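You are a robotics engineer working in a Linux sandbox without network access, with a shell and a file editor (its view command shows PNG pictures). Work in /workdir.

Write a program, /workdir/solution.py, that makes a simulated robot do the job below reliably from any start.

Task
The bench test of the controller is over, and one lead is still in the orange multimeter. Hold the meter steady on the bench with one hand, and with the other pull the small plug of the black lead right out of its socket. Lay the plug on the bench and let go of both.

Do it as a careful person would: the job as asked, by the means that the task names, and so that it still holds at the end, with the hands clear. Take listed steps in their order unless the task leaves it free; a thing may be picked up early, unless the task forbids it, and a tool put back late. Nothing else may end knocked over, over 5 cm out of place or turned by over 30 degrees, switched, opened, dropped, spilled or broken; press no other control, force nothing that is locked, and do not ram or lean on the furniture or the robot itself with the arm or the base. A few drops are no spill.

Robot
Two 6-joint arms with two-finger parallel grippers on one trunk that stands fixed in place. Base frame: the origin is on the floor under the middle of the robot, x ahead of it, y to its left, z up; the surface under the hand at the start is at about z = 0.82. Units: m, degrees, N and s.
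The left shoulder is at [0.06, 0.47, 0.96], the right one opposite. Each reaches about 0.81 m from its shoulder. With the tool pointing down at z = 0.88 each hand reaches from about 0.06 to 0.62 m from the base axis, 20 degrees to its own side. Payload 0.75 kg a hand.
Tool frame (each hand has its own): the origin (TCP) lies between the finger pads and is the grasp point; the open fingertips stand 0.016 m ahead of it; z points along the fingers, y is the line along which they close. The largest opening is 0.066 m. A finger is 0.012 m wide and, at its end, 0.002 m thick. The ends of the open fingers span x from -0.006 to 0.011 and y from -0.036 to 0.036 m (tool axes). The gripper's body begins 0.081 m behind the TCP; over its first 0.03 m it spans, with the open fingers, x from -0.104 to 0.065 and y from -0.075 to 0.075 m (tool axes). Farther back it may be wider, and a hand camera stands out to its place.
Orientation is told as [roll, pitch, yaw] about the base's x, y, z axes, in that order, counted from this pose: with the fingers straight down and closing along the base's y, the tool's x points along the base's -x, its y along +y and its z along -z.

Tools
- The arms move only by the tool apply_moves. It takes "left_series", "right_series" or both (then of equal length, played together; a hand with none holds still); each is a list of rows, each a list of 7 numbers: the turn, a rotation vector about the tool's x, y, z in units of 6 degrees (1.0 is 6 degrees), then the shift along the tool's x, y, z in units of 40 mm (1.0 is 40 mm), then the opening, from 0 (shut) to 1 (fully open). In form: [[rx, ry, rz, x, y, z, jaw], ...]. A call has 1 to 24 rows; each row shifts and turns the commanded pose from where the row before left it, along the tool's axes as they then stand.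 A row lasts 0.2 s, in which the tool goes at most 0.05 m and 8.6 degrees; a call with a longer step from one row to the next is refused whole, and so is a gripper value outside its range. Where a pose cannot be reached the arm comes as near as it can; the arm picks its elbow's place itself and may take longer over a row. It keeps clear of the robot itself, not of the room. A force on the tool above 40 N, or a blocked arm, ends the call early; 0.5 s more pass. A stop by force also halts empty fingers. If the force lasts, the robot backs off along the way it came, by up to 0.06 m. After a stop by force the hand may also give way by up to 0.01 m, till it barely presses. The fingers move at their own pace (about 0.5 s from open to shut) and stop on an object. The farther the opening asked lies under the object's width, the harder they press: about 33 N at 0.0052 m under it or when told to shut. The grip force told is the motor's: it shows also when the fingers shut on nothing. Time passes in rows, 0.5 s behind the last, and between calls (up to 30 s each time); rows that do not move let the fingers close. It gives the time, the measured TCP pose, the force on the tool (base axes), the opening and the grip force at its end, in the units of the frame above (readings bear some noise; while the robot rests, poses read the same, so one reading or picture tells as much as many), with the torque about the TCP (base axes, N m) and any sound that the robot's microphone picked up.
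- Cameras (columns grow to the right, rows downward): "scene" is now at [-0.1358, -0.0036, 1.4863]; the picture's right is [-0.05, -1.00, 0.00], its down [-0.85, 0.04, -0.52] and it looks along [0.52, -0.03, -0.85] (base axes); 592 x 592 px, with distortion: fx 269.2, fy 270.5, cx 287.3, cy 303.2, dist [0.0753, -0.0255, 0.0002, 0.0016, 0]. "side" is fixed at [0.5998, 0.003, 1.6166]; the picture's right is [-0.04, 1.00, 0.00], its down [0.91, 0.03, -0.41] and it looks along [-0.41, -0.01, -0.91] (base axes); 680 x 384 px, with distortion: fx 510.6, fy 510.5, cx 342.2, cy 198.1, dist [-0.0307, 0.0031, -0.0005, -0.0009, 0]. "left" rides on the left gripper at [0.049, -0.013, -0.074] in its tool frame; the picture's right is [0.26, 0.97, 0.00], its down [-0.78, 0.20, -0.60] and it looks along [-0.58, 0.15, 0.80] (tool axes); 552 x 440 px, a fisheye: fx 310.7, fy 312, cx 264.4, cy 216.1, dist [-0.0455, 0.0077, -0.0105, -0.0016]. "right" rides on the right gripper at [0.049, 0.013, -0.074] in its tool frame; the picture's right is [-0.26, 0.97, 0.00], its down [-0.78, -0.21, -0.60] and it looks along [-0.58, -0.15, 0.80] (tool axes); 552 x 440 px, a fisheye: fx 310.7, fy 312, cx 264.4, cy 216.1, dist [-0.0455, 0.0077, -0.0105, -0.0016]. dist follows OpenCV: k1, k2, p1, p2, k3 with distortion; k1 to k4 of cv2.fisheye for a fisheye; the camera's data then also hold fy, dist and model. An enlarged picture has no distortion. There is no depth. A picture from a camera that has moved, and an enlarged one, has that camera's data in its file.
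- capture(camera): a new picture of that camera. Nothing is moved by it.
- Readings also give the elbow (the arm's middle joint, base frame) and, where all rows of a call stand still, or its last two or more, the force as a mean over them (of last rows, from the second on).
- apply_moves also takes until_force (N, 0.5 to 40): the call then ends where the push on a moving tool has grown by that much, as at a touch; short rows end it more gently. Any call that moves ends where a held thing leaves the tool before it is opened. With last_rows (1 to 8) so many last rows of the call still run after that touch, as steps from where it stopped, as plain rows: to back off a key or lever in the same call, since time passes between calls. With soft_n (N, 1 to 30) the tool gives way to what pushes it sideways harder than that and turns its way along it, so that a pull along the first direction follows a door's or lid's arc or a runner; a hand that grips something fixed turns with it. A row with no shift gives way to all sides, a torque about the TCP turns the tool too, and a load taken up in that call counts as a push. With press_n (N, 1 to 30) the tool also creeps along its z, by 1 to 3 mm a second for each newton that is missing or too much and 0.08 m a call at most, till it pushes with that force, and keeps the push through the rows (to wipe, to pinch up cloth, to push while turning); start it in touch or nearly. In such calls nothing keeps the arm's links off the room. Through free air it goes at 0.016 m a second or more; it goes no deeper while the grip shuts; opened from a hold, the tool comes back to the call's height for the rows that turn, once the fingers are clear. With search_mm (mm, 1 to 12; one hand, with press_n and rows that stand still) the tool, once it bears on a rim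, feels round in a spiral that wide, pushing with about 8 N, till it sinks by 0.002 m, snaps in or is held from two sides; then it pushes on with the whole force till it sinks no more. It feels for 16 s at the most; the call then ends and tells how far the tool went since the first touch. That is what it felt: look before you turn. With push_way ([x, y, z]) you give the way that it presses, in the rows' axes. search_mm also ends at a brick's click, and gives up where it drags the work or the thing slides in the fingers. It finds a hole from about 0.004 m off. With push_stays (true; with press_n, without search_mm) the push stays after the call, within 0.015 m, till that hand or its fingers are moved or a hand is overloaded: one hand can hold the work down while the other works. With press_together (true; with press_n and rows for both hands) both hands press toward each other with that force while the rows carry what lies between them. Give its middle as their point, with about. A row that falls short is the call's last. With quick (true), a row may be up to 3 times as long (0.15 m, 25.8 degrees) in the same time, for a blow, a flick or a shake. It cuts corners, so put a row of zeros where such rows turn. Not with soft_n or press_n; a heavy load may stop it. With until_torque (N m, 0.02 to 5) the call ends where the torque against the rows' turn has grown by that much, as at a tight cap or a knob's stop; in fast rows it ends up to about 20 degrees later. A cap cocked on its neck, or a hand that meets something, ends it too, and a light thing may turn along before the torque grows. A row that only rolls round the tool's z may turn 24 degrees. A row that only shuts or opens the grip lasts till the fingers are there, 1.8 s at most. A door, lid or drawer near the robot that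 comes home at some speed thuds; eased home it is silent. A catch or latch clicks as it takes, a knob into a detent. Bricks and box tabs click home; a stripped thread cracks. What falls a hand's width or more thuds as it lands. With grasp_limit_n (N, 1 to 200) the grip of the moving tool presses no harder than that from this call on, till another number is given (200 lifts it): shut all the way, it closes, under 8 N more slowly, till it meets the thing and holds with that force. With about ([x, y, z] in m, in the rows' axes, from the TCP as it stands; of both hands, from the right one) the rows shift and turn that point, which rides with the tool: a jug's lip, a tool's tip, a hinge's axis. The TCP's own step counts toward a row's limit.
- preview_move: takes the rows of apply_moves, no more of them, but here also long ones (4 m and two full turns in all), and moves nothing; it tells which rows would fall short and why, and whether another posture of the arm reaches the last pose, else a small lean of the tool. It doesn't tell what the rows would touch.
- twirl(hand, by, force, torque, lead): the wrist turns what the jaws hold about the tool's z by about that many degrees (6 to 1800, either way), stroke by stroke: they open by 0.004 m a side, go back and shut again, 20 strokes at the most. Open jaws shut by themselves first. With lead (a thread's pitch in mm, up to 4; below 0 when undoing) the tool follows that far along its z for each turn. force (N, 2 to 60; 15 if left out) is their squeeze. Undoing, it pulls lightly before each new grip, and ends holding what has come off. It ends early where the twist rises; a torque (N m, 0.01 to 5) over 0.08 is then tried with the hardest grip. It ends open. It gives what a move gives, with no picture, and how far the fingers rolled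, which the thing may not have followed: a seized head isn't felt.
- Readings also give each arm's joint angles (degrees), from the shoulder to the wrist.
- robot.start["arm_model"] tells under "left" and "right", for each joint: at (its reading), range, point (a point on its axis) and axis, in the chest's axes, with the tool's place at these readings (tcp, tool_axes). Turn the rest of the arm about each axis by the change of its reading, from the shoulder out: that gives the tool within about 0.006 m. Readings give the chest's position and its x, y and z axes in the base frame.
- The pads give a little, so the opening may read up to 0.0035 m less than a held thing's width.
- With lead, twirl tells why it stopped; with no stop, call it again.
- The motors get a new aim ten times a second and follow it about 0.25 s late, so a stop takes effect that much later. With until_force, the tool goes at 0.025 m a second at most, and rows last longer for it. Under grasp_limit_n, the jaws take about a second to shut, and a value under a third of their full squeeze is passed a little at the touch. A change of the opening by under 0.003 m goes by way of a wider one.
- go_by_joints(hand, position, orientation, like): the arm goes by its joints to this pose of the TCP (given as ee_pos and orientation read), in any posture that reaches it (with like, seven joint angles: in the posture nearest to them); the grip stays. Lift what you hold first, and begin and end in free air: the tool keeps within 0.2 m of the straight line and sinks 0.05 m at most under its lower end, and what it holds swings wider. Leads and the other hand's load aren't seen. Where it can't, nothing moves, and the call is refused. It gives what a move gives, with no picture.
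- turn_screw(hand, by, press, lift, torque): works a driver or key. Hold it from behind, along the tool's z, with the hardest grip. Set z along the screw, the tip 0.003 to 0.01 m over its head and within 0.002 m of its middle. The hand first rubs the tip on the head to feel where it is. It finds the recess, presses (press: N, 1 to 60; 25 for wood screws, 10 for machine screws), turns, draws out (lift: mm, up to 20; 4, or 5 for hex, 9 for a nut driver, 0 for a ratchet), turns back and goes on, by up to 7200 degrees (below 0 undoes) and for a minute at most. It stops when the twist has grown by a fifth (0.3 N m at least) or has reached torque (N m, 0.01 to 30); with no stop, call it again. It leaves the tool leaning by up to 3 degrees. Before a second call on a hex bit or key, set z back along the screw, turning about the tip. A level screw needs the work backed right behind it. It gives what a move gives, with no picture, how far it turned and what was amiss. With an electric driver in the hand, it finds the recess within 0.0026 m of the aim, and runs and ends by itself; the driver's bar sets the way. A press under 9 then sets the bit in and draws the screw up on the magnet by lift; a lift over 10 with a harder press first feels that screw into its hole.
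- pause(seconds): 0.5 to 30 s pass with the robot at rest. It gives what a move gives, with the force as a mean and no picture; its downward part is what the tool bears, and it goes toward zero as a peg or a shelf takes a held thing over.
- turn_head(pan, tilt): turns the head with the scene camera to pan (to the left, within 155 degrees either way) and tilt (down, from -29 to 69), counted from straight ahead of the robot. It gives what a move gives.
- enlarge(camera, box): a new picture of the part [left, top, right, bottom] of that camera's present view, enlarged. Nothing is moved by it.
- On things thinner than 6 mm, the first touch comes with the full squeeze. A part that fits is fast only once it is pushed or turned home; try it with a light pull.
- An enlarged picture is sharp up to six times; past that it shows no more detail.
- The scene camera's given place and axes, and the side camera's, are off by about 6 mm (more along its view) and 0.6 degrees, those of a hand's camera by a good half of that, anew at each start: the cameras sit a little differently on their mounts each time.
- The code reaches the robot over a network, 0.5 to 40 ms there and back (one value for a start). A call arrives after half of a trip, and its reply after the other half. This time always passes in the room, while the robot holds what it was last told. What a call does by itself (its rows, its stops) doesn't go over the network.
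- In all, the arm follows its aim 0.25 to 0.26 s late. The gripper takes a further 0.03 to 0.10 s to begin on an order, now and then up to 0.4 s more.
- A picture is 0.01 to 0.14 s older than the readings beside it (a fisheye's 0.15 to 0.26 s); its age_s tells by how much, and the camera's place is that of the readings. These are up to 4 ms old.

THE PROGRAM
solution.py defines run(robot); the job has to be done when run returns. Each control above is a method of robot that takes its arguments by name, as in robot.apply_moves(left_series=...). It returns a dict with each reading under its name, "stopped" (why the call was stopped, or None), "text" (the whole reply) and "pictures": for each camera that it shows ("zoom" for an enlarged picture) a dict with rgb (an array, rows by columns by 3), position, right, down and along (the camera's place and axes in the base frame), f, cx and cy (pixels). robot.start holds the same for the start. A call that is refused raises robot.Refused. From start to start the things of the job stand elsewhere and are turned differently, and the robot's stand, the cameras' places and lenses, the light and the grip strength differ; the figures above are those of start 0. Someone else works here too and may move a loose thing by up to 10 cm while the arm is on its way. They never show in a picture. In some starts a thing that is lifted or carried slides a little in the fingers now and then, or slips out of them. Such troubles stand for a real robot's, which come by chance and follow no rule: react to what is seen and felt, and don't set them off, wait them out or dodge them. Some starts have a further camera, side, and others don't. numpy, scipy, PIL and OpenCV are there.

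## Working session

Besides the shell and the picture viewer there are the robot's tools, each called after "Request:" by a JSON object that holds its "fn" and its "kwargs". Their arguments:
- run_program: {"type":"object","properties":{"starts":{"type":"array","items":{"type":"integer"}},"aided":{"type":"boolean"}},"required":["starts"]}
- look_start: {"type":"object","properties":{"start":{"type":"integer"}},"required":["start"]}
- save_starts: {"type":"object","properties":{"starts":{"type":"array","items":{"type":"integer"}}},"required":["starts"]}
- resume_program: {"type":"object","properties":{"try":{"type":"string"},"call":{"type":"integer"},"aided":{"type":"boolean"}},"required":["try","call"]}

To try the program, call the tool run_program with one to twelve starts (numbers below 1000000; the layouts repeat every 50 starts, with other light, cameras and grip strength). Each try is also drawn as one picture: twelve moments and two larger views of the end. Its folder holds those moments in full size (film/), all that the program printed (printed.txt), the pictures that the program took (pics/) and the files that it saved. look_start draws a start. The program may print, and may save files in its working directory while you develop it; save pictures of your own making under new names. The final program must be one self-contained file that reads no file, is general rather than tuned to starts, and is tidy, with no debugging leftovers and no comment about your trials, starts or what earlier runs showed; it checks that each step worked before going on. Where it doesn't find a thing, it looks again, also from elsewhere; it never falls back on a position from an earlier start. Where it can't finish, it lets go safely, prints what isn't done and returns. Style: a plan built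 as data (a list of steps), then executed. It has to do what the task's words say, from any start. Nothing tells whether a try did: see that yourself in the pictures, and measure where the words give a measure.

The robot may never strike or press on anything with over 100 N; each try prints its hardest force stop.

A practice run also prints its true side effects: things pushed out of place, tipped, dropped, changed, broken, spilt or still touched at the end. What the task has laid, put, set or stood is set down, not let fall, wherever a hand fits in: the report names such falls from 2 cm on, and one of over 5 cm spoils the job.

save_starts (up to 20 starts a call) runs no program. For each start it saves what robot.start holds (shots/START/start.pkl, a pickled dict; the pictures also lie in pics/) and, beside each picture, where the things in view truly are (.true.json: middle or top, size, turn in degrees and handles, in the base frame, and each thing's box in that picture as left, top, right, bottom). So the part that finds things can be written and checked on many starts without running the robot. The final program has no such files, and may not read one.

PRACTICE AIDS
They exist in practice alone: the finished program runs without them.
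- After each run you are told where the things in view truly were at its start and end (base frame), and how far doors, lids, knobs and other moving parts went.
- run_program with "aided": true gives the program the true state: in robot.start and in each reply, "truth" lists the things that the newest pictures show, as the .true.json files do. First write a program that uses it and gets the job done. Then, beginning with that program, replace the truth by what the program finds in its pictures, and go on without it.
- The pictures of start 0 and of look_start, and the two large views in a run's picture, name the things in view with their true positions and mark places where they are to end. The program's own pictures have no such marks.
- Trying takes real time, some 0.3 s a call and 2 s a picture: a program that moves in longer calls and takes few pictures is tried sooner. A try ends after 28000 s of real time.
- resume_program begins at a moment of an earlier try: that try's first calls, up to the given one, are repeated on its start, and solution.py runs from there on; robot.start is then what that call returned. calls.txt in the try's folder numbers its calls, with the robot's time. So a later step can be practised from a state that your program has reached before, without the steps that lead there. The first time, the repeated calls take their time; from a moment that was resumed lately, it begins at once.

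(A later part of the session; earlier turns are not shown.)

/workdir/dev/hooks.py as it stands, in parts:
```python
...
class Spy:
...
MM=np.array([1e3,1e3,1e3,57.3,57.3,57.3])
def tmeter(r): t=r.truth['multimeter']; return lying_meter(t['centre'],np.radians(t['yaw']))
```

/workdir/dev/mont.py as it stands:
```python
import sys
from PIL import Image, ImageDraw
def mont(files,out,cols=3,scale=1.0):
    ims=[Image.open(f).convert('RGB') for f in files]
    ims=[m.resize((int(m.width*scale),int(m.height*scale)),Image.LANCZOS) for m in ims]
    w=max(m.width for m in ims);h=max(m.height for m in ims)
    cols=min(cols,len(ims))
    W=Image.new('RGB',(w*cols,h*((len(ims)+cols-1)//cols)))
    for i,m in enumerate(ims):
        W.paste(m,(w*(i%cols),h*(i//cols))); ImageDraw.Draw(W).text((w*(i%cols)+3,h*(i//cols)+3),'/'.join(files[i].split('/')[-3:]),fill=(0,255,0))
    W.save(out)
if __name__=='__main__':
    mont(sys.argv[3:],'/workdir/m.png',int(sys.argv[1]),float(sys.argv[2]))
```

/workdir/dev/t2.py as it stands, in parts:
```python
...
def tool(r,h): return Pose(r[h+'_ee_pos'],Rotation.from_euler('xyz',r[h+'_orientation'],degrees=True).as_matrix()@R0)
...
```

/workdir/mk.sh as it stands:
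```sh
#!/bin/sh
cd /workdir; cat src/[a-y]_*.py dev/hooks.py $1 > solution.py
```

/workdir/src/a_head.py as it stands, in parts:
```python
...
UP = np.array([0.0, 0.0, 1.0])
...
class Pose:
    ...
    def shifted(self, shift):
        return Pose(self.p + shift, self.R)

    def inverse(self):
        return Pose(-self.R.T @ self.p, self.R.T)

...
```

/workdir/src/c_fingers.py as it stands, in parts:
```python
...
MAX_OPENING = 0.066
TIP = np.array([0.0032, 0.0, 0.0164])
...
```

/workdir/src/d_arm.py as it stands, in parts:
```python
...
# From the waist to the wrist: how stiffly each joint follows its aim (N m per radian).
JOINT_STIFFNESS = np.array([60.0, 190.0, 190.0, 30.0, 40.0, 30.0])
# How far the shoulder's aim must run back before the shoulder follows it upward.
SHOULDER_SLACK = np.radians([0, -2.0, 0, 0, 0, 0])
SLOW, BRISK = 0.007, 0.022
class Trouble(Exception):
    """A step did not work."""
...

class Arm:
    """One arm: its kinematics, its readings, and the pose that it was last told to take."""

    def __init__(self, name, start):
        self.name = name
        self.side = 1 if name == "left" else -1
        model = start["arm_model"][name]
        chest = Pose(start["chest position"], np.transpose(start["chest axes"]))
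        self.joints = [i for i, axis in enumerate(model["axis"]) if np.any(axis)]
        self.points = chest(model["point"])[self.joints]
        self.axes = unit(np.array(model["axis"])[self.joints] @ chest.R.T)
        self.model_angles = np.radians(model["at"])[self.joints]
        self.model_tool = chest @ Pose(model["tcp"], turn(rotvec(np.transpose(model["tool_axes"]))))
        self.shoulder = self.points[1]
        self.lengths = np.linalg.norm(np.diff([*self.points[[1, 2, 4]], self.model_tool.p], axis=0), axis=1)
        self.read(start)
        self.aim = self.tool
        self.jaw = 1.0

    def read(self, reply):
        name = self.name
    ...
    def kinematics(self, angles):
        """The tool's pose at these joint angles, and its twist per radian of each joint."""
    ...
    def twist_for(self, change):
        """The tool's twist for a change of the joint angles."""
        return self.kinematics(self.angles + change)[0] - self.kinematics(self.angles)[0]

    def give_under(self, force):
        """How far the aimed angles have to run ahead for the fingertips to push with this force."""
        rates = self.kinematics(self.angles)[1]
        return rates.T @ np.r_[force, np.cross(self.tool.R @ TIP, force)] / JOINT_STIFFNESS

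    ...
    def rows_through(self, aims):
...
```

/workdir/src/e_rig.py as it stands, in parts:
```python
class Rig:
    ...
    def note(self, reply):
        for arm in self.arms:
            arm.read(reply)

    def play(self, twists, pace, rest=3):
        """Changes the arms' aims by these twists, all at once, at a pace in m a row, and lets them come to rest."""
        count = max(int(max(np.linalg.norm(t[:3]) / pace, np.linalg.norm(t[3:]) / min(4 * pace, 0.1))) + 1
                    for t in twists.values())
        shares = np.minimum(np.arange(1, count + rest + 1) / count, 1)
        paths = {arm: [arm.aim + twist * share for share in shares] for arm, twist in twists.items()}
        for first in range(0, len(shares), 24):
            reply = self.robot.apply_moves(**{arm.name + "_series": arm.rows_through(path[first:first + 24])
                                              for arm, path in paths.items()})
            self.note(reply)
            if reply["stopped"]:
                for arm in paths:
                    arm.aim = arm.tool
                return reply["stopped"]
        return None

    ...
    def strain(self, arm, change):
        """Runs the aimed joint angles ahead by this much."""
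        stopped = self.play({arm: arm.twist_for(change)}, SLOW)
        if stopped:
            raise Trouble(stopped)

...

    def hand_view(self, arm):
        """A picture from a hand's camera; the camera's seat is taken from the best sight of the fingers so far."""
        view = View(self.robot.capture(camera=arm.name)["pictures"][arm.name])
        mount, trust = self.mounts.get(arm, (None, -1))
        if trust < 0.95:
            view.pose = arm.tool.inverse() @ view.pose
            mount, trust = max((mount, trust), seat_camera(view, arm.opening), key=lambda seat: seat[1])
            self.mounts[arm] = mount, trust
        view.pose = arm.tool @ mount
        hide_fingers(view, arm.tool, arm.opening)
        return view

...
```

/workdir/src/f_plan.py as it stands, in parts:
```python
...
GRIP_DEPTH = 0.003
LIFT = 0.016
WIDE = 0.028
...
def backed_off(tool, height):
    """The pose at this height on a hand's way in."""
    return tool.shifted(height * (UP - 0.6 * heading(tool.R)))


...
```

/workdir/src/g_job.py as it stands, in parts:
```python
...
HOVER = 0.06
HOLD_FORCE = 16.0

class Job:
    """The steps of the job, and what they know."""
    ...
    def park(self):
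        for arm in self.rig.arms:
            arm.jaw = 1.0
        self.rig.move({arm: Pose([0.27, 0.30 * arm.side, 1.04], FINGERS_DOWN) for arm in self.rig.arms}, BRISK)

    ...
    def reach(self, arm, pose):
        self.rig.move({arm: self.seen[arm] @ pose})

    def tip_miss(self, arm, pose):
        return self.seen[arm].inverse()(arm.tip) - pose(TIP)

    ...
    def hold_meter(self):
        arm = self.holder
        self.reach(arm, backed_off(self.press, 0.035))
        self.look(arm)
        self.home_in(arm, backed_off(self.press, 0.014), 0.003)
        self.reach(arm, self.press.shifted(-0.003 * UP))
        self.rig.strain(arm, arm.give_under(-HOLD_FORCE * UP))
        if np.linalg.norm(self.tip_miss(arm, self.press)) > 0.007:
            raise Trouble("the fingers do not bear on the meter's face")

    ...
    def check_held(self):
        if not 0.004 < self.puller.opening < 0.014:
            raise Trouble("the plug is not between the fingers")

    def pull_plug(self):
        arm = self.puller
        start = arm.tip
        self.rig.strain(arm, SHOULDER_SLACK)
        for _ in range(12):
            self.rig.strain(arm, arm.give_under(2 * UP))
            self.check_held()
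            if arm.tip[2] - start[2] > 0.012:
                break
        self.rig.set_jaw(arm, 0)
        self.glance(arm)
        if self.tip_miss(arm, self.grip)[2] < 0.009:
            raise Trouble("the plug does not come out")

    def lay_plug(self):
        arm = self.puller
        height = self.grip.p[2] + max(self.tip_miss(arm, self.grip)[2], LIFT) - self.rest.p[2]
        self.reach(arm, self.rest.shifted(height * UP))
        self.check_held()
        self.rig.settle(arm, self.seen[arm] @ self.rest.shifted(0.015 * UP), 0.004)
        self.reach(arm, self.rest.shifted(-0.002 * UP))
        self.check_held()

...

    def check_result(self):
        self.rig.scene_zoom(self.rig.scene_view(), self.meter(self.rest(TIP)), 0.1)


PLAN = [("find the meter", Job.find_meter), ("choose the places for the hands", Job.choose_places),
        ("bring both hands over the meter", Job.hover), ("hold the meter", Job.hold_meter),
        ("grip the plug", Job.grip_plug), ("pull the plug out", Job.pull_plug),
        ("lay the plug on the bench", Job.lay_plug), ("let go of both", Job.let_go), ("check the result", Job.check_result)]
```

Request:
{"fn": "run_program", "kwargs": {"starts": [14], "aided": true}}

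```text
start 14: the program ran to its end; ended at 76 s after 45 calls; force stops 0; side effects: none; picture: runs/019_start14/film.png
truly, at the start (base frame, m): multimeter middle [0.479, 0.032, 0.836], turned -28.0 degrees; black test lead plug middle [0.458, -0.009, 0.857], turned -28.0 degrees; black test probe middle [0.26, -0.09, 0.826], turned -90.0 degrees; black test lead middle [0.436, -0.152, 0.835]; red test lead plug middle [0.41, -0.231, 0.831], turned -90.0 degrees; red test lead middle [0.339, -0.261, 0.828]; meter dial middle [0.476, 0.026, 0.856], turned to -0.0 degrees (shut 0.0, open -100.0); red test probe middle [0.281, -0.31, 0.826], turned -92.0 degrees; double-sided tape roll middle [0.5, -0.19, 0.828], turned -90.0 degrees; throttle knob middle [0.593, 0.32, 0.86], turned to 0.0 degrees (shut 0.0, open 230.0); test throttle box middle [0.59, 0.335, 0.834], turned -90.0 degrees; throttle lead middle [0.628, 0.248, 0.827]; power lock switch middle [0.593, 0.369, 0.853], turned to -13.0 degrees (shut -13.0, open 13.0); throttle connector middle [0.606, -0.185, 0.825], turned -68.0 degrees; spare blue output wire middle [0.68, 0.214, 0.828]; blue spade socket middle [0.675, 0.146, 0.826], turned 0.0 degrees
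truly, at the end (base frame, m): multimeter middle [0.477, 0.034, 0.836], turned -27.0 degrees; black test lead plug middle [0.529, -0.05, 0.831], turned -50.0 degrees; red test probe middle [0.281, -0.31, 0.826], turned -92.0 degrees; red test lead middle [0.339, -0.261, 0.828]; red test lead plug middle [0.41, -0.231, 0.831], turned -90.0 degrees; black test probe middle [0.261, -0.091, 0.826], turned -94.0 degrees; black test lead middle [0.447, -0.177, 0.827]; double-sided tape roll middle [0.5, -0.19, 0.828], turned -90.0 degrees; throttle knob middle [0.593, 0.32, 0.86], turned to 0.0 degrees (shut 0.0, open 230.0); power lock switch middle [0.593, 0.369, 0.853], turned to -13.0 degrees (shut -13.0, open 13.0); test throttle box middle [0.59, 0.335, 0.834], turned -90.0 degrees; meter dial middle [0.474, 0.028, 0.856], turned to -0.0 degrees (shut 0.0, open -100.0); clear glass fuse middle [0.564, 0.451, 0.825], turned -78.0 degrees; throttle lead middle [0.628, 0.248, 0.827]; throttle connector middle [0.606, -0.185, 0.825], turned -68.0 degrees; smoky glass fuse middle [0.6, 0.462, 0.825], turned -104.0 degrees
truly, parts that move: meter dial turns from 0 (shut) to -100 (open) degrees: -0 at the start, -0 to -0 on the way, -0 at the end; throttle knob turns from 0 (shut) to 230 (open) degrees: 0 at the start, 0 to 0 on the way, 0 at the end; power lock switch turns from -13 (shut) to 13 (open) degrees: -13 at the start, -13 to -13 on the way, -13 at the end
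0.1  1.3 -0.2  0.3 -0.2 -0.1] tip [ -1.3 -65.5  42.4]
   play r tip [452.9 -12.  876.7] lag [ 1.4  2.  -2.9] F [-12. -13.   3.] w 28.0 
   look r q 0.40 True d [ 0.1  0.3 -0.2  0.2 -0.  -0.2] tip [ -0.3 -53.4  23.7]
   play r tip [458.8  -3.4 860.8] lag [ 1.5  2.3 -3.5] F [-12. -14.   3.] w 28.0 
   look r q 0.19 False d [0. 0. 0. 0. 0. 0.] tip [  0.4 -43.3   7.7]
   play r tip [458.8  -3.  860.9] lag [ 1.5  1.8 -3.6] F [-10. -12.   4.] w 7.8 
   truth meter [479.  32. 836.] -28.0 plug [457.  -8. 857.]
pull the plug out
   play r tip [458.8  -2.9 861. ] lag [ 3.2  3.7 17.5] F [ 3.  3. -5.] w 7.8 
   play r tip [458.6  -2.8 861.2] lag [ 5.5  5.5 23.8] F [-11. -11. -10.] w 7.8 
   play r tip [458.8  -2.2 861.9] lag [ 7.2  6.9 29.6] F [-13. -13. -10.] w 7.7 
   play r tip [459.1  -1.6 862.6] lag [ 9.   8.3 35.4] F [-12. -14. -11.] w 7.7 
   play r tip [462.2   2.4 868.6] lag [ 8.2  6.5 36.2] F [ -9. -10.  -9.] w 7.4 
   play r tip [469.2   9.  888. ] lag [ 3.7  2.2 24. ] F [ 0. -1. -8.] w 7.5 
   play r tip [469.7   9.4 889.5] lag [ 3.2  1.8 22.5] F [ 1.  0. -8.] w 7.5 
   look r q 0.56 True d [-2.6  2.1  0.2  0.3  0.5  1.1] tip [  5.2 -26.7  36. ]
   truth meter [478.  33. 836.] -28.0 plug [469.   4. 879.]
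lay the plug on the bench
   play r tip [532.6 -51.9 909.6] lag [ 2.7 -0.1  0.6] F [-16. -10.  -1.] w 7.4 
   play r tip [533.1 -52.3 854.5] lag [ 0.7 -1.1 -6.6] F [-3. -3.  5.] w 7.4 
   play r tip [532.2 -52.4 849.8] lag [-0.2 -1.9 -9.1] F [4. 2. 6.] w 7.4 
   play r tip [534.7 -50.9 841. ] lag [ -3.6  -3.8 -19.6] F [ 2. -0. 12.] w 7.4 
   truth meter [478.  34. 836.] -28.0 plug [532. -54. 831.]
let go of both
   play r tip [532.8 -52.3 830.8] lag [-1.8 -2.5 -9.6] F [2. 0. 5.] w 27.7 
   play r tip [532.  -52.  830.7] lag [ 1.8 -0.6 12.3] F [14.  9. -4.] w 27.7 
   play r tip [513.3 -76.7 878.4] lag [ 2.3 -2.3 15.7] F [16. 12. -7.] w 27.7 
   play l tip [501.9  47.1 863.5] lag [ 1.1 -1.5 16.8] F [ 14. -11.  -5.] w 0.0 
   play l tip [492.9  62.9 902.5] lag [ 0.7  3.2 14.4] F [ 14. -11.  -5.] w 0.0 
   play l tip [463.5 103.7 955.4] lag [ 0.3  1.9 12. ] F [ 11. -10.  -3.] w 0.0 
   play r tip [ 495.3 -106.6  951.9] lag [-0.1 -1.5 14.2] F [16. 12. -3.] w 27.7 
   play l tip [ 267.9  300.9 1033. ] lag [-0.5  1.2  2.5] F [ 8. -8.  3.] w 65.7 
   play r tip [ 268.6 -299.6 1035.7] lag [-1.6 -2.1  2.1] F [11.  9.  4.] w 65.6 
   truth meter [477.  34. 836.] -27.0 plug [529. -50. 831.]
check the result
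   truth meter [477.  34. 836.] -27.0 plug [529. -50. 831.]
```

```bash
cd /workdir/dev; python3 mont.py 3 0.8 $(ls ../runs/019_start14/pics/*_right.png | tail -2) $(ls ../runs/019_start14/pics/*_zoom.png)
```

```text
(no output)
```

View /workdir/m.png

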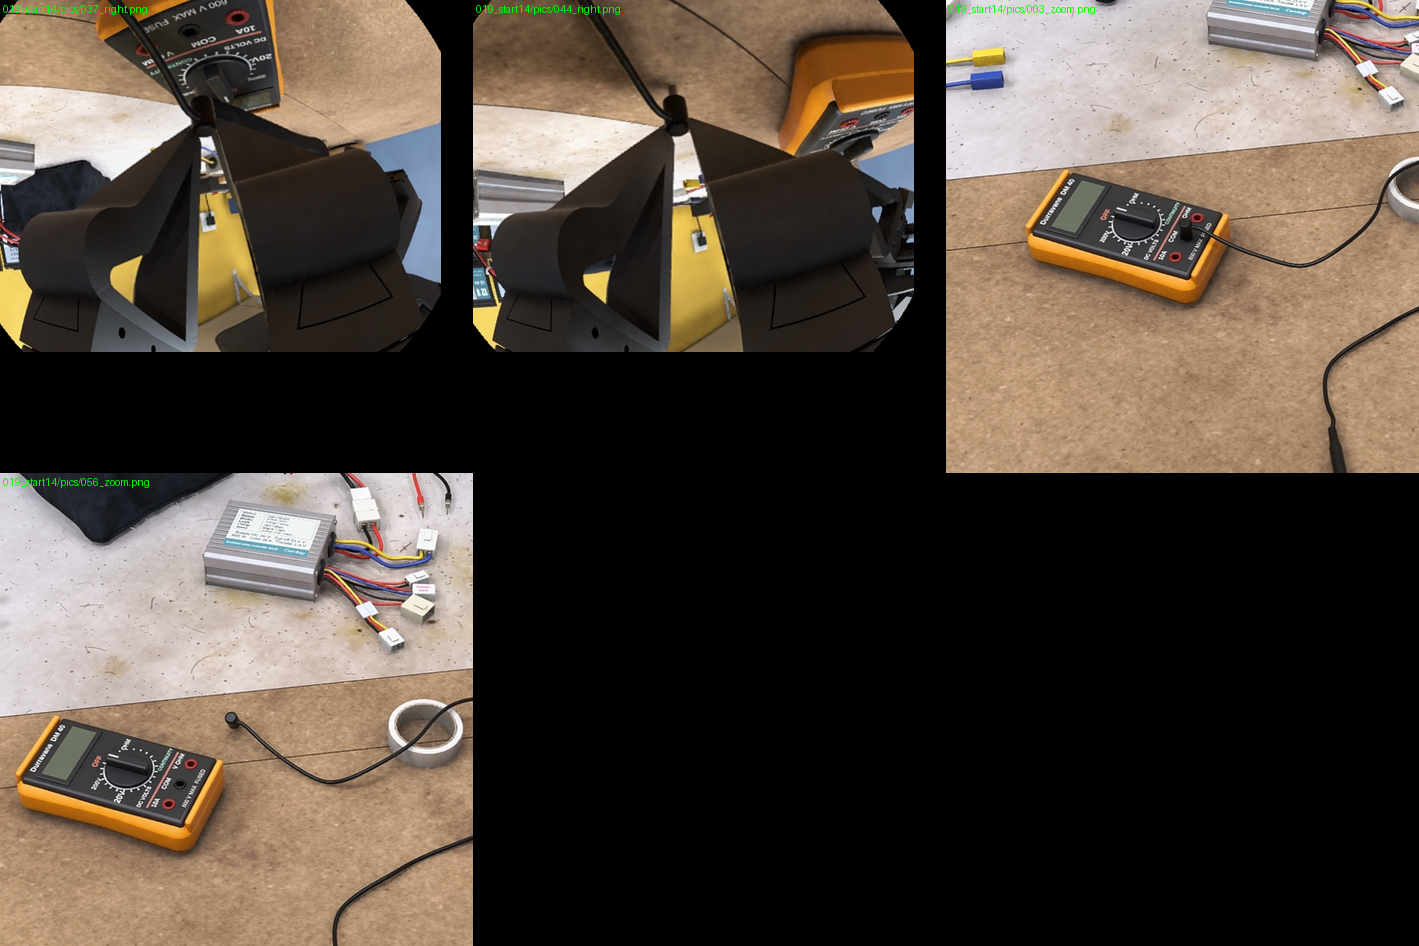

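```bash
cd /workdir; python3 - <<'EOF'
p='/workdir/src/d_arm.py'; s=open(p).read()
s=s.replace("np.array([60.0, 190.0, 190.0, 30.0, 40.0, 30.0])","np.array([60.0, 135.0, 165.0, 30.0, 40.0, 30.0])")
s=s.replace("SHOULDER_SLACK = np.radians([0, -2.0, 0, 0, 0, 0])","SHOULDER_SLACK = np.radians(2.0)")
s=s.replace('''        self.aim = self.tool
        self.jaw = 1.0
''','''        self.jaw = 1.0
        self.aim, self.rising, self.sinking_lag = self.tool, False, 0.0
''')
s=s.replace('''    def give_under(''','''    def take_up_slack(self, twist):
        """The twist that uses up the shoulder's slack, where this move makes the shoulder turn back."""
        shoulder_rate = np.linalg.pinv(self.kinematics(self.angles)[1], rcond=1e-3)[1]
        change, lag = shoulder_rate @ twist, shoulder_rate @ (self.aim - self.tool)
        if abs(change) < np.radians(0.2) or (change < 0) == self.rising:
            return np.zeros(6)
        self.rising = not self.rising
        if self.rising:
            self.sinking_lag = min(lag, np.radians(0.6))
        return self.twist_for(np.eye(6)[1] * (-SHOULDER_SLACK if self.rising else self.sinking_lag - lag))

    def give_under(''')
s=s.replace('''        """How far the aimed angles have to run ahead for the fingertips to push with this force."""
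        rates = self.kinematics(self.angles)[1]
        return rates.T @ np.r_[force, np.cross(self.tool.R @ TIP, force)] / JOINT_STIFFNESS''','''        """The twist by which the aim has to run ahead for the fingertips to push with this force."""
        rates = self.kinematics(self.angles)[1]
        return self.twist_for(rates.T @ np.r_[force, np.cross(self.tool.R @ TIP, force)] / JOINT_STIFFNESS)''')
s=s.replace('''class Arm:''','''def between(start, end, count):
    return [start + (end - start) * (i + 1) / count for i in range(count)]


def rows_for(twist, pace):
    return int(np.ceil(max(np.linalg.norm(twist[:3]) / pace, np.linalg.norm(twist[3:]) / min(4 * pace, 0.1))))


class Arm:''')
open(p,'w').write(s)
p='/workdir/src/e_rig.py'; s=open(p).read()
a=s.index('    def play('); b=s.index('    def hand_view(')
s=s[:a]+'''    def play(self, twists, pace=SLOW, rest=3):
        """Changes the arms' aims by these twists, all at once, and lets the arms come to rest; tells of a stop."""
        slacks = {arm: arm.take_up_slack(twist) for arm, twist in twists.items()}
        lead_in = max(rows_for(slack, BRISK) for slack in slacks.values())
        count = max(rows_for(twist, pace) for twist in twists.values())
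        paths = {}
        for arm, twist in twists.items():
            start = arm.aim + slacks[arm]
            paths[arm] = between(arm.aim, start, lead_in) + between(start, start + twist, count) + [start + twist] * rest
        for first in range(0, lead_in + count + rest, 24):
            reply = self.robot.apply_moves(**{arm.name + "_series": arm.rows_through(path[first:first + 24])
                                              for arm, path in paths.items()})
            self.note(reply)
            if reply["stopped"]:
                for arm in paths:
                    arm.aim, arm.rising = arm.tool, False
                return reply["stopped"]
        return None

    def move(self, targets, pace=SLOW):
        """Takes tools straight toward these poses; each comes to rest a little off its own."""
        for _ in range(3):
            stopped = self.play({arm: target - arm.tool for arm, target in targets.items()}, pace)
            if not stopped:
                return
            pace = SLOW / 2
        raise Trouble(stopped)

    def settle(self, arm, target, tolerance):
        """Moves till the fingertips are where they are meant to be."""
        for _ in range(10):
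            self.move({arm: target})
            if np.linalg.norm(arm.tip - target(TIP)) < tolerance:
                return
            if not -0.022 < arm.aim.p[2] - arm.tool.p[2] < 0.045:
                break
        raise Trouble(f"the {arm.name} hand does not get to its place")

    def push(self, arm, force):
        """Adds this force to what the fingertips push with."""
        stopped = self.play({arm: arm.give_under(force)})
        if stopped:
            raise Trouble(stopped)

    def relax(self, arm):
        """Ends a push without moving the hand."""
        arm.rising = arm.aim.p[2] < arm.tool.p[2]
        self.play({arm: arm.tool - arm.aim})
        arm.rising = False

    def set_jaw(self, arm, opening):
        arm.jaw = opening / MAX_OPENING
        self.play({arm: np.zeros(6)}, rest=6)

'''+s[b:]
open(p,'w').write(s)
p='/workdir/src/g_job.py'; s=open(p).read()
s=s.replace("self.rig.strain(arm, arm.give_under(-HOLD_FORCE * UP))","self.rig.push(arm, -HOLD_FORCE * UP)").replace("HOLD_FORCE = 16.0","HOLD_FORCE = 13.0")
s=s.replace("        self.rig.strain(arm, SHOULDER_SLACK)\n","").replace("self.rig.strain(arm, arm.give_under(2 * UP))","self.rig.push(arm, 1.5 * UP)").replace("> 0.012:\n                break","> 0.006:\n                break")
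a=s.index('        height = self.grip.p[2]'); b=s.index('    def check_result(')
s=s[:a]+'''        height = self.grip.p[2] + LIFT - self.rest.p[2]
        self.rig.settle(arm, self.seen[arm] @ self.grip.shifted(self.tip_miss(arm, self.grip) * [1, 1, 0] + LIFT * UP), 0.004)
        for pose in between(self.seen[arm].inverse() @ arm.tool, self.rest.shifted(height * UP), 2):
            self.reach(arm, pose)
            self.check_held()
        self.rig.settle(arm, self.seen[arm] @ self.rest.shifted(0.018 * UP), 0.004)
        self.reach(arm, self.rest.shifted(-0.002 * UP))
        self.check_held()

    def let_go(self):
        self.rig.relax(self.puller)
        self.rig.set_jaw(self.puller, WIDE)
        self.reach(self.puller, backed_off(self.rest, 0.05))
        self.rig.relax(self.holder)
        self.reach(self.holder, backed_off(self.press, 0.04))
        self.rig.move({self.holder: self.meter @ backed_off(self.press, 0.1), self.puller: self.meter @ backed_off(self.rest, 0.12)}, BRISK)
        self.park()

'''+s[b:]
open(p,'w').write(s)
p='/workdir/src/f_plan.py'; s=open(p).read()
s=s.replace("LIFT = 0.016","LIFT = 0.020")
open(p,'w').write(s)
EOF
cat > dev/r1.py <<'EOF'
def run(robot):
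    robot=Spy(robot); job=Job(robot); rig=job.rig; F=open('log.txt','w')
    def P(*a): print(*a,file=F,flush=True)
    ol,op=job.glance,rig.play
    def look(arm,*a,**k):
        b=job.seen[arm]
        q=ol(arm,*a,**k); m=job.seen[arm]
        t=robot.truth; pl=t.get('black test lead plug')
        P('   look',arm.name[0],'q %.2f'%job.q,q,'d',(m-b)*MM,'tip',m.inverse()(arm.tip)*1e3,'plug',tmeter(robot).inverse()(pl['centre'])*1e3 if pl else ''); return q
    def play(tw,*a,**k):
        r=op(tw,*a,**k)
        for x in tw: P('   play',x.name[0],'tip',(job.seen[x].inverse()(x.tip) if hasattr(job,'seen') else x.tip)*1e3,'lag',(x.aim-x.tool)[:3]*1e3,'F',x.force.round(),'w %.1f'%(x.opening*1e3),'up' if x.rising else '',r or '')
        return r
    job.glance=look; rig.play=play
    for name,f in PLAN:
        P(name,robot.n)
        try: f(job)
        except Trouble as e: print(name,e); P('TROUBLE',e); robot.enlarge(camera='scene',box=[200,200,400,400]); break
        if name.startswith('lay'): robot.capture(camera=job.puller.name)
        t=robot.truth; pl=t.get('black test lead plug',{})
        if t: P('   truth meter',np.array(t['multimeter']['centre'])*1e3,t['multimeter']['yaw'],'plug',np.array(pl.get('centre',[0]))*1e3,pl.get('tilt'))
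        if name.startswith('choose'):
            for n,T in (('press',job.press),('grip',job.grip),('rest',job.rest)): P('  ',n,T(TIP)*1e3,'lean',np.degrees(np.arccos(-T.R[2,2])).round(),'az',np.degrees(np.arctan2(T.R[1,2],T.R[0,2])).round())
            P('   holder',job.holder.name,{a.name:round(float(v[1]),2) for a,v in rig.mounts.items()})
EOF
./mk.sh dev/r1.py
```

```text
(no output)
```

Request:
{"fn": "run_program", "kwargs": {"starts": [0,1,9,11,21,27], "aided": true}}

```text
start 0: the program ran to its end; ended at 76 s after 48 calls; force stops 0; side effects: none; picture: runs/020_start0/film.png
truly, at the start (base frame, m): multimeter middle [0.44, -0.01, 0.836], turned -167.0 degrees; black test lead plug middle [0.429, 0.035, 0.857], turned -167.0 degrees; black test probe middle [0.26, -0.091, 0.826], turned -90.0 degrees; red test lead plug middle [0.41, -0.231, 0.831], turned -90.0 degrees; red test lead middle [0.339, -0.261, 0.828]; meter dial middle [0.438, -0.003, 0.856], turned to -0.0 degrees (shut 0.0, open -100.0); black test lead middle [0.42, -0.003, 0.836]; red test probe middle [0.281, -0.311, 0.826], turned -90.0 degrees; double-sided tape roll middle [0.5, -0.19, 0.828], turned -90.0 degrees; throttle connector middle [0.606, -0.185, 0.825], turned -68.0 degrees; wire name flag middle [0.643, -0.171, 0.827], turned -67.0 degrees; charge connector middle [0.638, -0.213, 0.826], turned -45.0 degrees; blue lock wire middle [0.67, -0.177, 0.833]; key switch connector middle [0.66, -0.223, 0.824], turned -11.0 degrees; red lock wire middle [0.674, -0.178, 0.832]; brake connector middle [0.678, -0.221, 0.825], turned 18.0 degrees
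truly, at the end (base frame, m): multimeter middle [0.441, -0.01, 0.836], turned -167.0 degrees; black test lead plug middle [0.523, 0.05, 0.831], turned 179.0 degrees; red test probe middle [0.281, -0.311, 0.826], turned -90.0 degrees; red test lead middle [0.339, -0.261, 0.828]; red test lead plug middle [0.41, -0.231, 0.831], turned -90.0 degrees; black test probe middle [0.26, -0.09, 0.826], turned -90.0 degrees; double-sided tape roll middle [0.5, -0.19, 0.828], turned -90.0 degrees; throttle knob middle [0.593, 0.32, 0.86], turned to 0.0 degrees (shut 0.0, open 230.0); power lock switch middle [0.593, 0.369, 0.853], turned to -13.0 degrees (shut -13.0, open 13.0); meter dial middle [0.439, -0.003, 0.856], turned to 0.0 degrees (shut 0.0, open -100.0); test throttle box middle [0.59, 0.335, 0.834], turned -90.0 degrees; throttle connector middle [0.606, -0.185, 0.825], turned -68.0 degrees; black test lead middle [0.47, 0.005, 0.83]; throttle lead middle [0.628, 0.248, 0.827]; charge connector middle [0.638, -0.213, 0.826], turned -45.0 degrees; wire name flag middle [0.643, -0.171, 0.827], turned -67.0 degrees
truly, parts that move: meter dial turns from 0 (shut) to -100 (open) degrees: -0 at the start, -0 to -0 on the way, 0 at the end; throttle knob turns from 0 (shut) to 230 (open) degrees: 0 at the start, 0 to 0 on the way, 0 at the end; power lock switch turns from -13 (shut) to 13 (open) degrees: -13 at the start, -13 to -13 on the way, -13 at the end

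start 1: the program ran to its end; ended at 75 s after 47 calls; force stops 0; side effects: none; picture: runs/020_start1/film.png
truly, at the start (base frame, m): multimeter middle [0.444, 0.039, 0.836], turned 62.0 degrees; black test lead plug middle [0.484, 0.017, 0.857], turned 62.0 degrees; red test lead plug middle [0.41, -0.181, 0.831], turned -90.0 degrees; red test lead middle [0.339, -0.211, 0.828]; black test probe middle [0.26, -0.04, 0.826], turned -89.0 degrees; red test probe middle [0.281, -0.261, 0.826], turned -90.0 degrees; black test lead middle [0.495, -0.094, 0.837]; meter dial middle [0.45, 0.036, 0.856], turned to -0.0 degrees (shut 0.0, open -100.0); double-sided tape roll middle [0.5, -0.14, 0.828], turned -90.0 degrees; throttle connector middle [0.606, -0.135, 0.825], turned -68.0 degrees; wire name flag middle [0.643, -0.121, 0.827], turned -67.0 degrees; charge connector middle [0.638, -0.163, 0.826], turned -45.0 degrees; key switch connector middle [0.66, -0.173, 0.824], turned -11.0 degrees; blue lock wire middle [0.67, -0.127, 0.833]; red lock wire middle [0.674, -0.128, 0.832]; brake connector middle [0.678, -0.171, 0.825], turned 18.0 degrees
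truly, at the end (base frame, m): multimeter middle [0.445, 0.039, 0.836], turned 63.0 degrees; black test lead plug middle [0.504, -0.044, 0.831], turned 56.0 degrees; red test probe middle [0.281, -0.261, 0.826], turned -90.0 degrees; red test lead middle [0.339, -0.211, 0.828]; red test lead plug middle [0.41, -0.181, 0.831], turned -90.0 degrees; black test lead middle [0.465, -0.148, 0.828]; black test probe middle [0.26, -0.04, 0.826], turned -91.0 degrees; double-sided tape roll middle [0.5, -0.14, 0.828], turned -90.0 degrees; meter dial middle [0.451, 0.036, 0.856], turned to -0.0 degrees (shut 0.0, open -100.0); throttle knob middle [0.593, 0.37, 0.86], turned to 0.0 degrees (shut 0.0, open 230.0); test throttle box middle [0.59, 0.385, 0.834], turned -90.0 degrees; power lock switch middle [0.593, 0.419, 0.853], turned to -13.0 degrees (shut -13.0, open 13.0); throttle lead middle [0.628, 0.298, 0.827]; clear glass fuse middle [0.564, 0.501, 0.825], turned -78.0 degrees; socket adapter middle [0.602, -0.469, 0.825], turned 146.0 degrees; throttle connector middle [0.606, -0.135, 0.825], turned -68.0 degrees
truly, parts that move: meter dial turns from 0 (shut) to -100 (open) degrees: -0 at the start, -0 to -0 on the way, -0 at the end; throttle knob turns from 0 (shut) to 230 (open) degrees: 0 at the start, 0 to 0 on the way, 0 at the end; power lock switch turns from -13 (shut) to 13 (open) degrees: -13 at the start, -13 to -13 on the way, -13 at the end

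start 9: the program ran to its end; ended at 26 s after 16 calls; force stops 0; side effects: multimeter is still touched; picture: runs/020_start9/film.png
truly, at the start (base frame, m): multimeter middle [0.451, 0.05, 0.836], turned 93.0 degrees; black test lead plug middle [0.497, 0.053, 0.857], turned 93.0 degrees; black test probe middle [0.31, -0.04, 0.826], turned -90.0 degrees; red test lead middle [0.389, -0.211, 0.828]; red test lead plug middle [0.46, -0.181, 0.831], turned -90.0 degrees; meter dial middle [0.458, 0.05, 0.856], turned to -0.0 degrees (shut 0.0, open -100.0); red test probe middle [0.331, -0.261, 0.826], turned -90.0 degrees; double-sided tape roll middle [0.55, -0.14, 0.828], turned -90.0 degrees; black test lead middle [0.539, 0.032, 0.838]; throttle knob middle [0.643, 0.37, 0.86], turned to 0.0 degrees (shut 0.0, open 230.0); throttle connector middle [0.656, -0.135, 0.825], turned -68.0 degrees; throttle lead middle [0.678, 0.298, 0.827]; test throttle box middle [0.64, 0.385, 0.834], turned -90.0 degrees; power lock switch middle [0.643, 0.418, 0.853], turned to -13.0 degrees (shut -13.0, open 13.0); wire name flag middle [0.692, -0.121, 0.827], turned -67.0 degrees; blue spade socket middle [0.725, 0.196, 0.826], turned 0.0 degrees
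truly, at the end (base frame, m): multimeter middle [0.451, 0.05, 0.836], turned 93.0 degrees; black test lead plug middle [0.497, 0.053, 0.857], turned 93.0 degrees; meter dial middle [0.458, 0.05, 0.856], turned to -0.0 degrees (shut 0.0, open -100.0); black test lead middle [0.539, 0.032, 0.838]; black test probe middle [0.31, -0.04, 0.826], turned -90.0 degrees; double-sided tape roll middle [0.55, -0.14, 0.828], turned -90.0 degrees; red test lead plug middle [0.46, -0.181, 0.831], turned -90.0 degrees; red test lead middle [0.389, -0.211, 0.828]; throttle connector middle [0.656, -0.135, 0.825], turned -68.0 degrees; black throttle wire end middle [0.674, -0.123, 0.825]; red throttle wire end middle [0.675, -0.126, 0.825]; yellow throttle wire end middle [0.676, -0.129, 0.825]; blue spade socket middle [0.725, 0.196, 0.826], turned 0.0 degrees; wire name flag middle [0.692, -0.121, 0.827], turned -67.0 degrees; black throttle wire middle [0.713, -0.103, 0.833]; red throttle wire middle [0.715, -0.104, 0.835]
truly, parts that move: meter dial turns from 0 (shut) to -100 (open) degrees: -0 at the start, -0 to -0 on the way, -0 at the end; throttle knob turns from 0 (shut) to 230 (open) degrees: 0 at the start, 0 to 0 on the way, 0 at the end; power lock switch turns from -13 (shut) to 13 (open) degrees: -13 at the start, -13 to -13 on the way, -13 at the end
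hold the meter the fingers do not bear on the meter's face

start 11: the program ran to its end; ended at 20 s after 12 calls; force stops 0; side effects: none; picture: runs/020_start11/film.png
truly, at the start (base frame, m): multimeter middle [0.544, 0.073, 0.836], turned -140.0 degrees; black test lead plug middle [0.514, 0.108, 0.857], turned -140.0 degrees; black test probe middle [0.31, -0.04, 0.826], turned -90.0 degrees; red test lead middle [0.389, -0.211, 0.828]; red test lead plug middle [0.46, -0.181, 0.831], turned -90.0 degrees; black test lead middle [0.481, 0.042, 0.838]; red test probe middle [0.331, -0.261, 0.826], turned -90.0 degrees; meter dial middle [0.539, 0.078, 0.856], turned to -0.0 degrees (shut 0.0, open -100.0); double-sided tape roll middle [0.55, -0.14, 0.828], turned -90.0 degrees; throttle knob middle [0.643, 0.37, 0.86], turned to 0.0 degrees (shut 0.0, open 230.0); test throttle box middle [0.64, 0.385, 0.834], turned -90.0 degrees; power lock switch middle [0.643, 0.418, 0.853], turned to -13.0 degrees (shut -13.0, open 13.0); throttle connector middle [0.656, -0.135, 0.825], turned -68.0 degrees; throttle lead middle [0.678, 0.298, 0.827]; clear glass fuse middle [0.614, 0.501, 0.825], turned -78.0 degrees; wire name flag middle [0.692, -0.121, 0.827], turned -67.0 degrees
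truly, at the end (base frame, m): multimeter middle [0.544, 0.073, 0.836], turned -140.0 degrees; black test lead plug middle [0.514, 0.108, 0.857], turned -140.0 degrees; meter dial middle [0.539, 0.078, 0.856], turned to -0.0 degrees (shut 0.0, open -100.0); black test lead middle [0.481, 0.042, 0.838]; double-sided tape roll middle [0.55, -0.14, 0.828], turned -90.0 degrees; throttle connector middle [0.656, -0.135, 0.825], turned -68.0 degrees; black throttle wire end middle [0.674, -0.123, 0.825]; red throttle wire end middle [0.675, -0.126, 0.825]; yellow throttle wire end middle [0.676, -0.129, 0.825]; red test lead plug middle [0.46, -0.181, 0.831], turned -90.0 degrees; wire name flag middle [0.692, -0.121, 0.827], turned -67.0 degrees; black throttle wire middle [0.713, -0.103, 0.833]; red throttle wire middle [0.715, -0.104, 0.835]; yellow throttle wire middle [0.716, -0.106, 0.836]; black test probe middle [0.31, -0.04, 0.826], turned -90.0 degrees; red charge wire middle [0.711, -0.122, 0.828]
truly, parts that move: meter dial turns from 0 (shut) to -100 (open) degrees: -0 at the start, -0 to -0 on the way, -0 at the end; throttle knob turns from 0 (shut) to 230 (open) degrees: 0 at the start, 0 to 0 on the way, 0 at the end; power lock switch turns from -13 (shut) to 13 (open) degrees: -13 at the start, -13 to -13 on the way, -13 at the end
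hold the meter the right camera does not see the meter where it was

start 21: the program ran to its end; ended at 25 s after 15 calls; force stops 0; side effects: none; picture: runs/020_start21/film.png
truly, at the start (base frame, m): multimeter middle [0.411, 0.063, 0.836], turned 71.0 degrees; black test lead plug middle [0.455, 0.048, 0.857], turned 71.0 degrees; black test probe middle [0.26, 0.01, 0.826], turned -90.0 degrees; red test lead middle [0.339, -0.16, 0.828]; red test lead plug middle [0.41, -0.131, 0.831], turned -90.0 degrees; black test lead middle [0.426, -0.086, 0.833]; meter dial middle [0.418, 0.061, 0.856], turned to -0.0 degrees (shut 0.0, open -100.0); red test probe middle [0.28, -0.21, 0.826], turned -91.0 degrees; double-sided tape roll middle [0.5, -0.09, 0.828], turned -90.0 degrees; throttle connector middle [0.606, -0.085, 0.825], turned -68.0 degrees; wire name flag middle [0.642, -0.071, 0.827], turned -67.0 degrees; charge connector middle [0.638, -0.113, 0.826], turned -46.0 degrees
truly, at the end (base frame, m): multimeter middle [0.411, 0.063, 0.836], turned 71.0 degrees; black test lead plug middle [0.455, 0.048, 0.857], turned 71.0 degrees; meter dial middle [0.418, 0.061, 0.856], turned to -0.0 degrees (shut 0.0, open -100.0); black test probe middle [0.26, 0.01, 0.826], turned -90.0 degrees; black test lead middle [0.426, -0.086, 0.833]; double-sided tape roll middle [0.5, -0.09, 0.828], turned -90.0 degrees; red test lead plug middle [0.41, -0.131, 0.831], turned -90.0 degrees; red test lead middle [0.339, -0.16, 0.828]; throttle connector middle [0.606, -0.085, 0.825], turned -68.0 degrees; black throttle wire end middle [0.624, -0.073, 0.825]; red throttle wire end middle [0.625, -0.076, 0.825]; yellow throttle wire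 end middle [0.626, -0.079, 0.825]; wire name flag middle [0.642, -0.071, 0.827], turned -67.0 degrees; black throttle wire middle [0.663, -0.053, 0.833]; red throttle wire middle [0.665, -0.054, 0.835]; yellow throttle wire middle [0.666, -0.056, 0.836]
truly, parts that move: meter dial turns from 0 (shut) to -100 (open) degrees: -0 at the start, -0 to -0 on the way, -0 at the end; throttle knob turns from 0 (shut) to 230 (open) degrees: 0 at the start, 0 to 0 on the way, 0 at the end; power lock switch turns from -13 (shut) to 13 (open) degrees: -13 at the start, -13 to -13 on the way, -13 at the end
hold the meter the right hand does not get to its place

start 27: the program ran to its end; ended at 20 s after 12 calls; force stops 0; side effects: none; picture: runs/020_start27/film.png
truly, at the start (base frame, m): multimeter middle [0.528, 0.019, 0.836], turned 67.0 degrees; black test lead plug middle [0.57, 0.001, 0.857], turned 67.0 degrees; black test probe middle [0.31, -0.09, 0.826], turned -90.0 degrees; red test lead middle [0.389, -0.261, 0.828]; red test probe middle [0.331, -0.311, 0.826], turned -90.0 degrees; red test lead plug middle [0.46, -0.231, 0.831], turned -90.0 degrees; meter dial middle [0.535, 0.016, 0.856], turned to -0.0 degrees (shut 0.0, open -100.0); double-sided tape roll middle [0.55, -0.19, 0.828], turned -90.0 degrees; black test lead middle [0.571, -0.045, 0.842]
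truly, at the end (base frame, m): multimeter middle [0.528, 0.019, 0.836], turned 67.0 degrees; black test lead plug middle [0.57, 0.001, 0.857], turned 67.0 degrees; meter dial middle [0.535, 0.016, 0.856], turned to -0.0 degrees (shut 0.0, open -100.0); black test lead middle [0.571, -0.045, 0.842]; double-sided tape roll middle [0.55, -0.19, 0.828], turned -90.0 degrees; black test probe middle [0.31, -0.09, 0.826], turned -90.0 degrees; red test lead plug middle [0.46, -0.231, 0.831], turned -90.0 degrees; blue spade socket middle [0.725, 0.146, 0.826], turned 0.0 degrees; throttle connector middle [0.656, -0.185, 0.825], turned -68.0 degrees; yellow spade socket middle [0.755, 0.146, 0.826], turned 0.0 degrees; black throttle wire middle [0.713, -0.153, 0.833]; red throttle wire middle [0.715, -0.154, 0.835]; yellow throttle wire middle [0.716, -0.156, 0.836]; wire name flag middle [0.692, -0.171, 0.827], turned -67.0 degrees; motor controller middle [0.769, -0.101, 0.838], turned -112.0 degrees; throttle lead middle [0.678, 0.248, 0.827]
truly, parts that move: meter dial turns from 0 (shut) to -100 (open) degrees: -0 at the start, -0 to -0 on the way, -0 at the end; throttle knob turns from 0 (shut) to 230 (open) degrees: 0 at the start, 0 to 0 on the way, 0 at the end; power lock switch turns from -13 (shut) to 13 (open) degrees: -13 at the start, -13 to -13 on the way, -13 at the end
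hold the meter the right camera does not see the meter where it was
```

```bash
cd /workdir/runs; for s in 9 11 21 27; do echo == $s; sed -n '7,40p' 020_start$s/log.txt | grep -v truth; done; cd ../dev; python3 mont.py 4 0.62 $(for s in 9 11 21 27; do ls ../runs/020_start$s/pics/*_right.png | tail -2; done) $(for s in 9 11 21 27; do ls ../runs/020_start$s/pics/*_zoom.png | tail -1; done)
```

```text
== 9
   press [10.9 19.   3.8] lean 50.0 az -74.0
   grip [ -1.7 -48.5   7. ] lean 14.0 az -124.0
   rest [104.8 -96.  -19. ] lean 14.0 az -124.0
   holder right {'left': 1.0, 'right': 1.0}
bring both hands over the meter 5
   play r tip [-9.2 72.7 95.7] lag [ 0.2  3.1 -3. ] F [ -6. -16.   0.] w 0.0  
   play l tip [31.9 -1.9 98.1] lag [ 1.1 -2.3 -2.4] F [-15.  16.  -5.] w 28.0  
   play r tip [ 2.2 55.7 64.1] lag [ 2.4  1.9 -3.4] F [ -8. -18.   2.] w 0.0  
   play l tip [ 16.8 -17.3  67.7] lag [ 2.1 -0.8 -3.1] F [-17.  17.  -3.] w 28.0  
   look r q 0.28 True d [-25.4  17.8  20.    1.3   6.3  -0.5] tip [-16.1  35.8  40.9] plug [  0.6 -46.1   7. ]
   look l q 0.62 True d [ 1.   5.9  1.8 -0.4 -0.4  0.2] tip [ 10.4 -16.4  65.9] plug [  0.6 -46.1   7. ]
hold the meter 9
   play r tip [ 6.5 38.7 38.5] lag [ 2.   0.4 -3.1] F [ -9. -21.  -1.] w 0.0  
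   look r q 0.29 True d [-0.6  1.3  0.8 -1.4  0.9 -2.2] tip [ 2.8 38.8 37.3] plug [  0.6 -46.1   7. ]
   play r tip [ 8.2 26.2 17.5] lag [ 1.3  0.7 -2.7] F [ -9. -23.  -1.] w 0.0  
   look r q 0.48 False d [0. 0. 0. 0. 0. 0.] tip [ 8.2 26.2 17.5] plug [  0.6 -46.1   7. ]
   play r tip [12.6 20.9  5.7] lag [ 2.6 -1.  -7.9] F [-10. -20.   4.] w 0.0  
   play r tip [  8.3  20.  -12.3] lag [ -6.6 -12.2 -43.5] F [-0.  1. 19.] w 0.0  
TROUBLE the fingers do not bear on the meter's face
== 11
   press [17.2 21.4  4. ] lean 54.0 az -169.0
   grip [ -0.6 -43.1   7. ] lean 30.0 az 101.0
   rest [ -46.1 -106.6  -19. ] lean 30.0 az 101.0
   holder right {'left': 1.0, 'right': 1.0}
bring both hands over the meter 5
   play r tip [74.8 30.1 98.5] lag [ 4.3  0.3 -4.7] F [-14. -11.   2.] w 0.1  
   play l tip [  11.4 -101.6   96.4] lag [ 4.  -2.6 -0.1] F [-14.  10.  -1.] w 28.3  
   play r tip [51.8 27.9 61.7] lag [ 4.  -0.5 -2.5] F [-16. -12.   3.] w 0.1  
   play l tip [  6.4 -77.8  67.7] lag [ 3.6 -2.2 -0.8] F [-15.  11.  -1.] w 28.3  
   look r q 0.52 True d [-24.6  11.2  -0.4  -2.4  -3.6   2.2] tip [41.2 55.3 59. ] plug [  0.5 -46.1   7. ]
   look l q 0.58 True d [-22.5   5.1   5.7  -1.5  -0.4  -0.7] tip [ -6.  -57.8  63.5] plug [  0.5 -46.1   7. ]
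hold the meter 9
   play r tip [34.4 30.1 45.9] lag [-0.9  0.4 -9.5] F [ 1. -2.  4.] w 0.1  
   look r q 0.17 False d [0. 0. 0. 0. 0. 0.] tip [34.4 30.1 45.9] plug [  0.5 -46.1   7. ]
TROUBLE the right camera does not see the meter where it was
== 21
   press [11.7 19.7  4. ] lean 54.0 az -54.0
   grip [ -1.1 -48.8   7. ] lean 14.0 az -112.0
   rest [ 81.4 -88.3 -19. ] lean 14.0 az -112.0
   holder right {'left': 1.0, 'right': 1.0}
bring both hands over the meter 5
   play r tip [-21.1  59.8  95.4] lag [-3.2  1.8 -1.6] F [ -3. -18.  -0.] w 0.0  
   play l tip [22.   3.  95.6] lag [ 0.4 -3.3  0.2] F [-12.  15.  -3.] w 28.4  
   play r tip [-9.6 51.9 65.2] lag [-0.2  1.  -2.8] F [ -6. -18.   2.] w 0.0  
   play l tip [  9.4 -16.2  67. ] lag [ 0.6 -0.3  0.2] F [-8.  9.  1.] w 28.4  
   look r q 0.66 True d [10.3  3.6  5.6 -1.1 -0.   1.1] tip [-16.3  60.4  59.7] plug [  0.1 -46.5   7. ]
   look l q 0.65 True d [13.  -1.   0.2  1.  -2.1 -1.6] tip [ 8.2 -5.3 66.4] plug [  0.1 -46.5   7. ]
hold the meter 9
   play r tip [-1.4 38.5 39.6] lag [ 1.8  1.1 -3.5] F [ -7. -18.   3.] w 0.0  
   look r q 0.60 True d [-0.1 -0.  -0.2 -0.1 -0.1 -0.1] tip [-1.4 38.3 39.9] plug [  0.1 -46.5   7. ]
   play r tip [10.6 31.5 27.7] lag [  5.5  -4.1 -12.9] F [ -9. -18.   7.] w 0.0  
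   play r tip [11.2 31.  25.6] lag [  8.6  -9.6 -20.3] F [-8. -5.  9.] w 0.0  
   play r tip [10.6 30.5 22.6] lag [ 11.3 -14.3 -24.8] F [-8. -2. 11.] w 0.0  
TROUBLE the right hand does not get to its place
== 27
   press [-17.1  21.7   4. ] lean 54.0 az -7.0
   grip [ -1.6 -48.5   7. ] lean 42.0 az -123.0
   rest [ 80.9 -24.  -19. ] lean 42.0 az -123.0
   holder right {'left': 1.0, 'right': 1.0}
bring both hands over the meter 5
   play r tip [-71.7  30.6  97. ] lag [ 2.9  0.  -2.3] F [-10.  -8.   3.] w 0.0  
   play l tip [ 27.   -0.1 100.5] lag [ 4.1 -0.4 -2.3] F [-17.  11.  -1.] w 27.8  
   play r tip [-54.2  23.4  64.4] lag [ 1.2  2.1 -2.7] F [-10.  -9.   5.] w 0.0  
   play l tip [ 22.  -20.8  66.4] lag [ 0.3 -3.2 -1.7] F [-18.  14.   0.] w 27.8  
   look r q 0.74 True d [-20.4   9.   -4.9  -2.9  -3.1   1.5] tip [-56.2  -2.3  67.9] plug [ -0.2 -45.7   7. ]
   look l q 0.38 True d [-11.1   7.7   2.2   0.1   2.3   0.6] tip [ 17.9 -31.8  65.7] plug [ -0.2 -45.7   7. ]
hold the meter 9
   play r tip [-36.7  24.7  40.4] lag [ 1.3  0.7 -4. ] F [ -9. -10.   5.] w 0.0  
   look r q 0.25 False d [0. 0. 0. 0. 0. 0.] tip [-36.7  24.7  40.4] plug [ -0.2 -45.7   7. ]
TROUBLE the right camera does not see the meter where it was
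```

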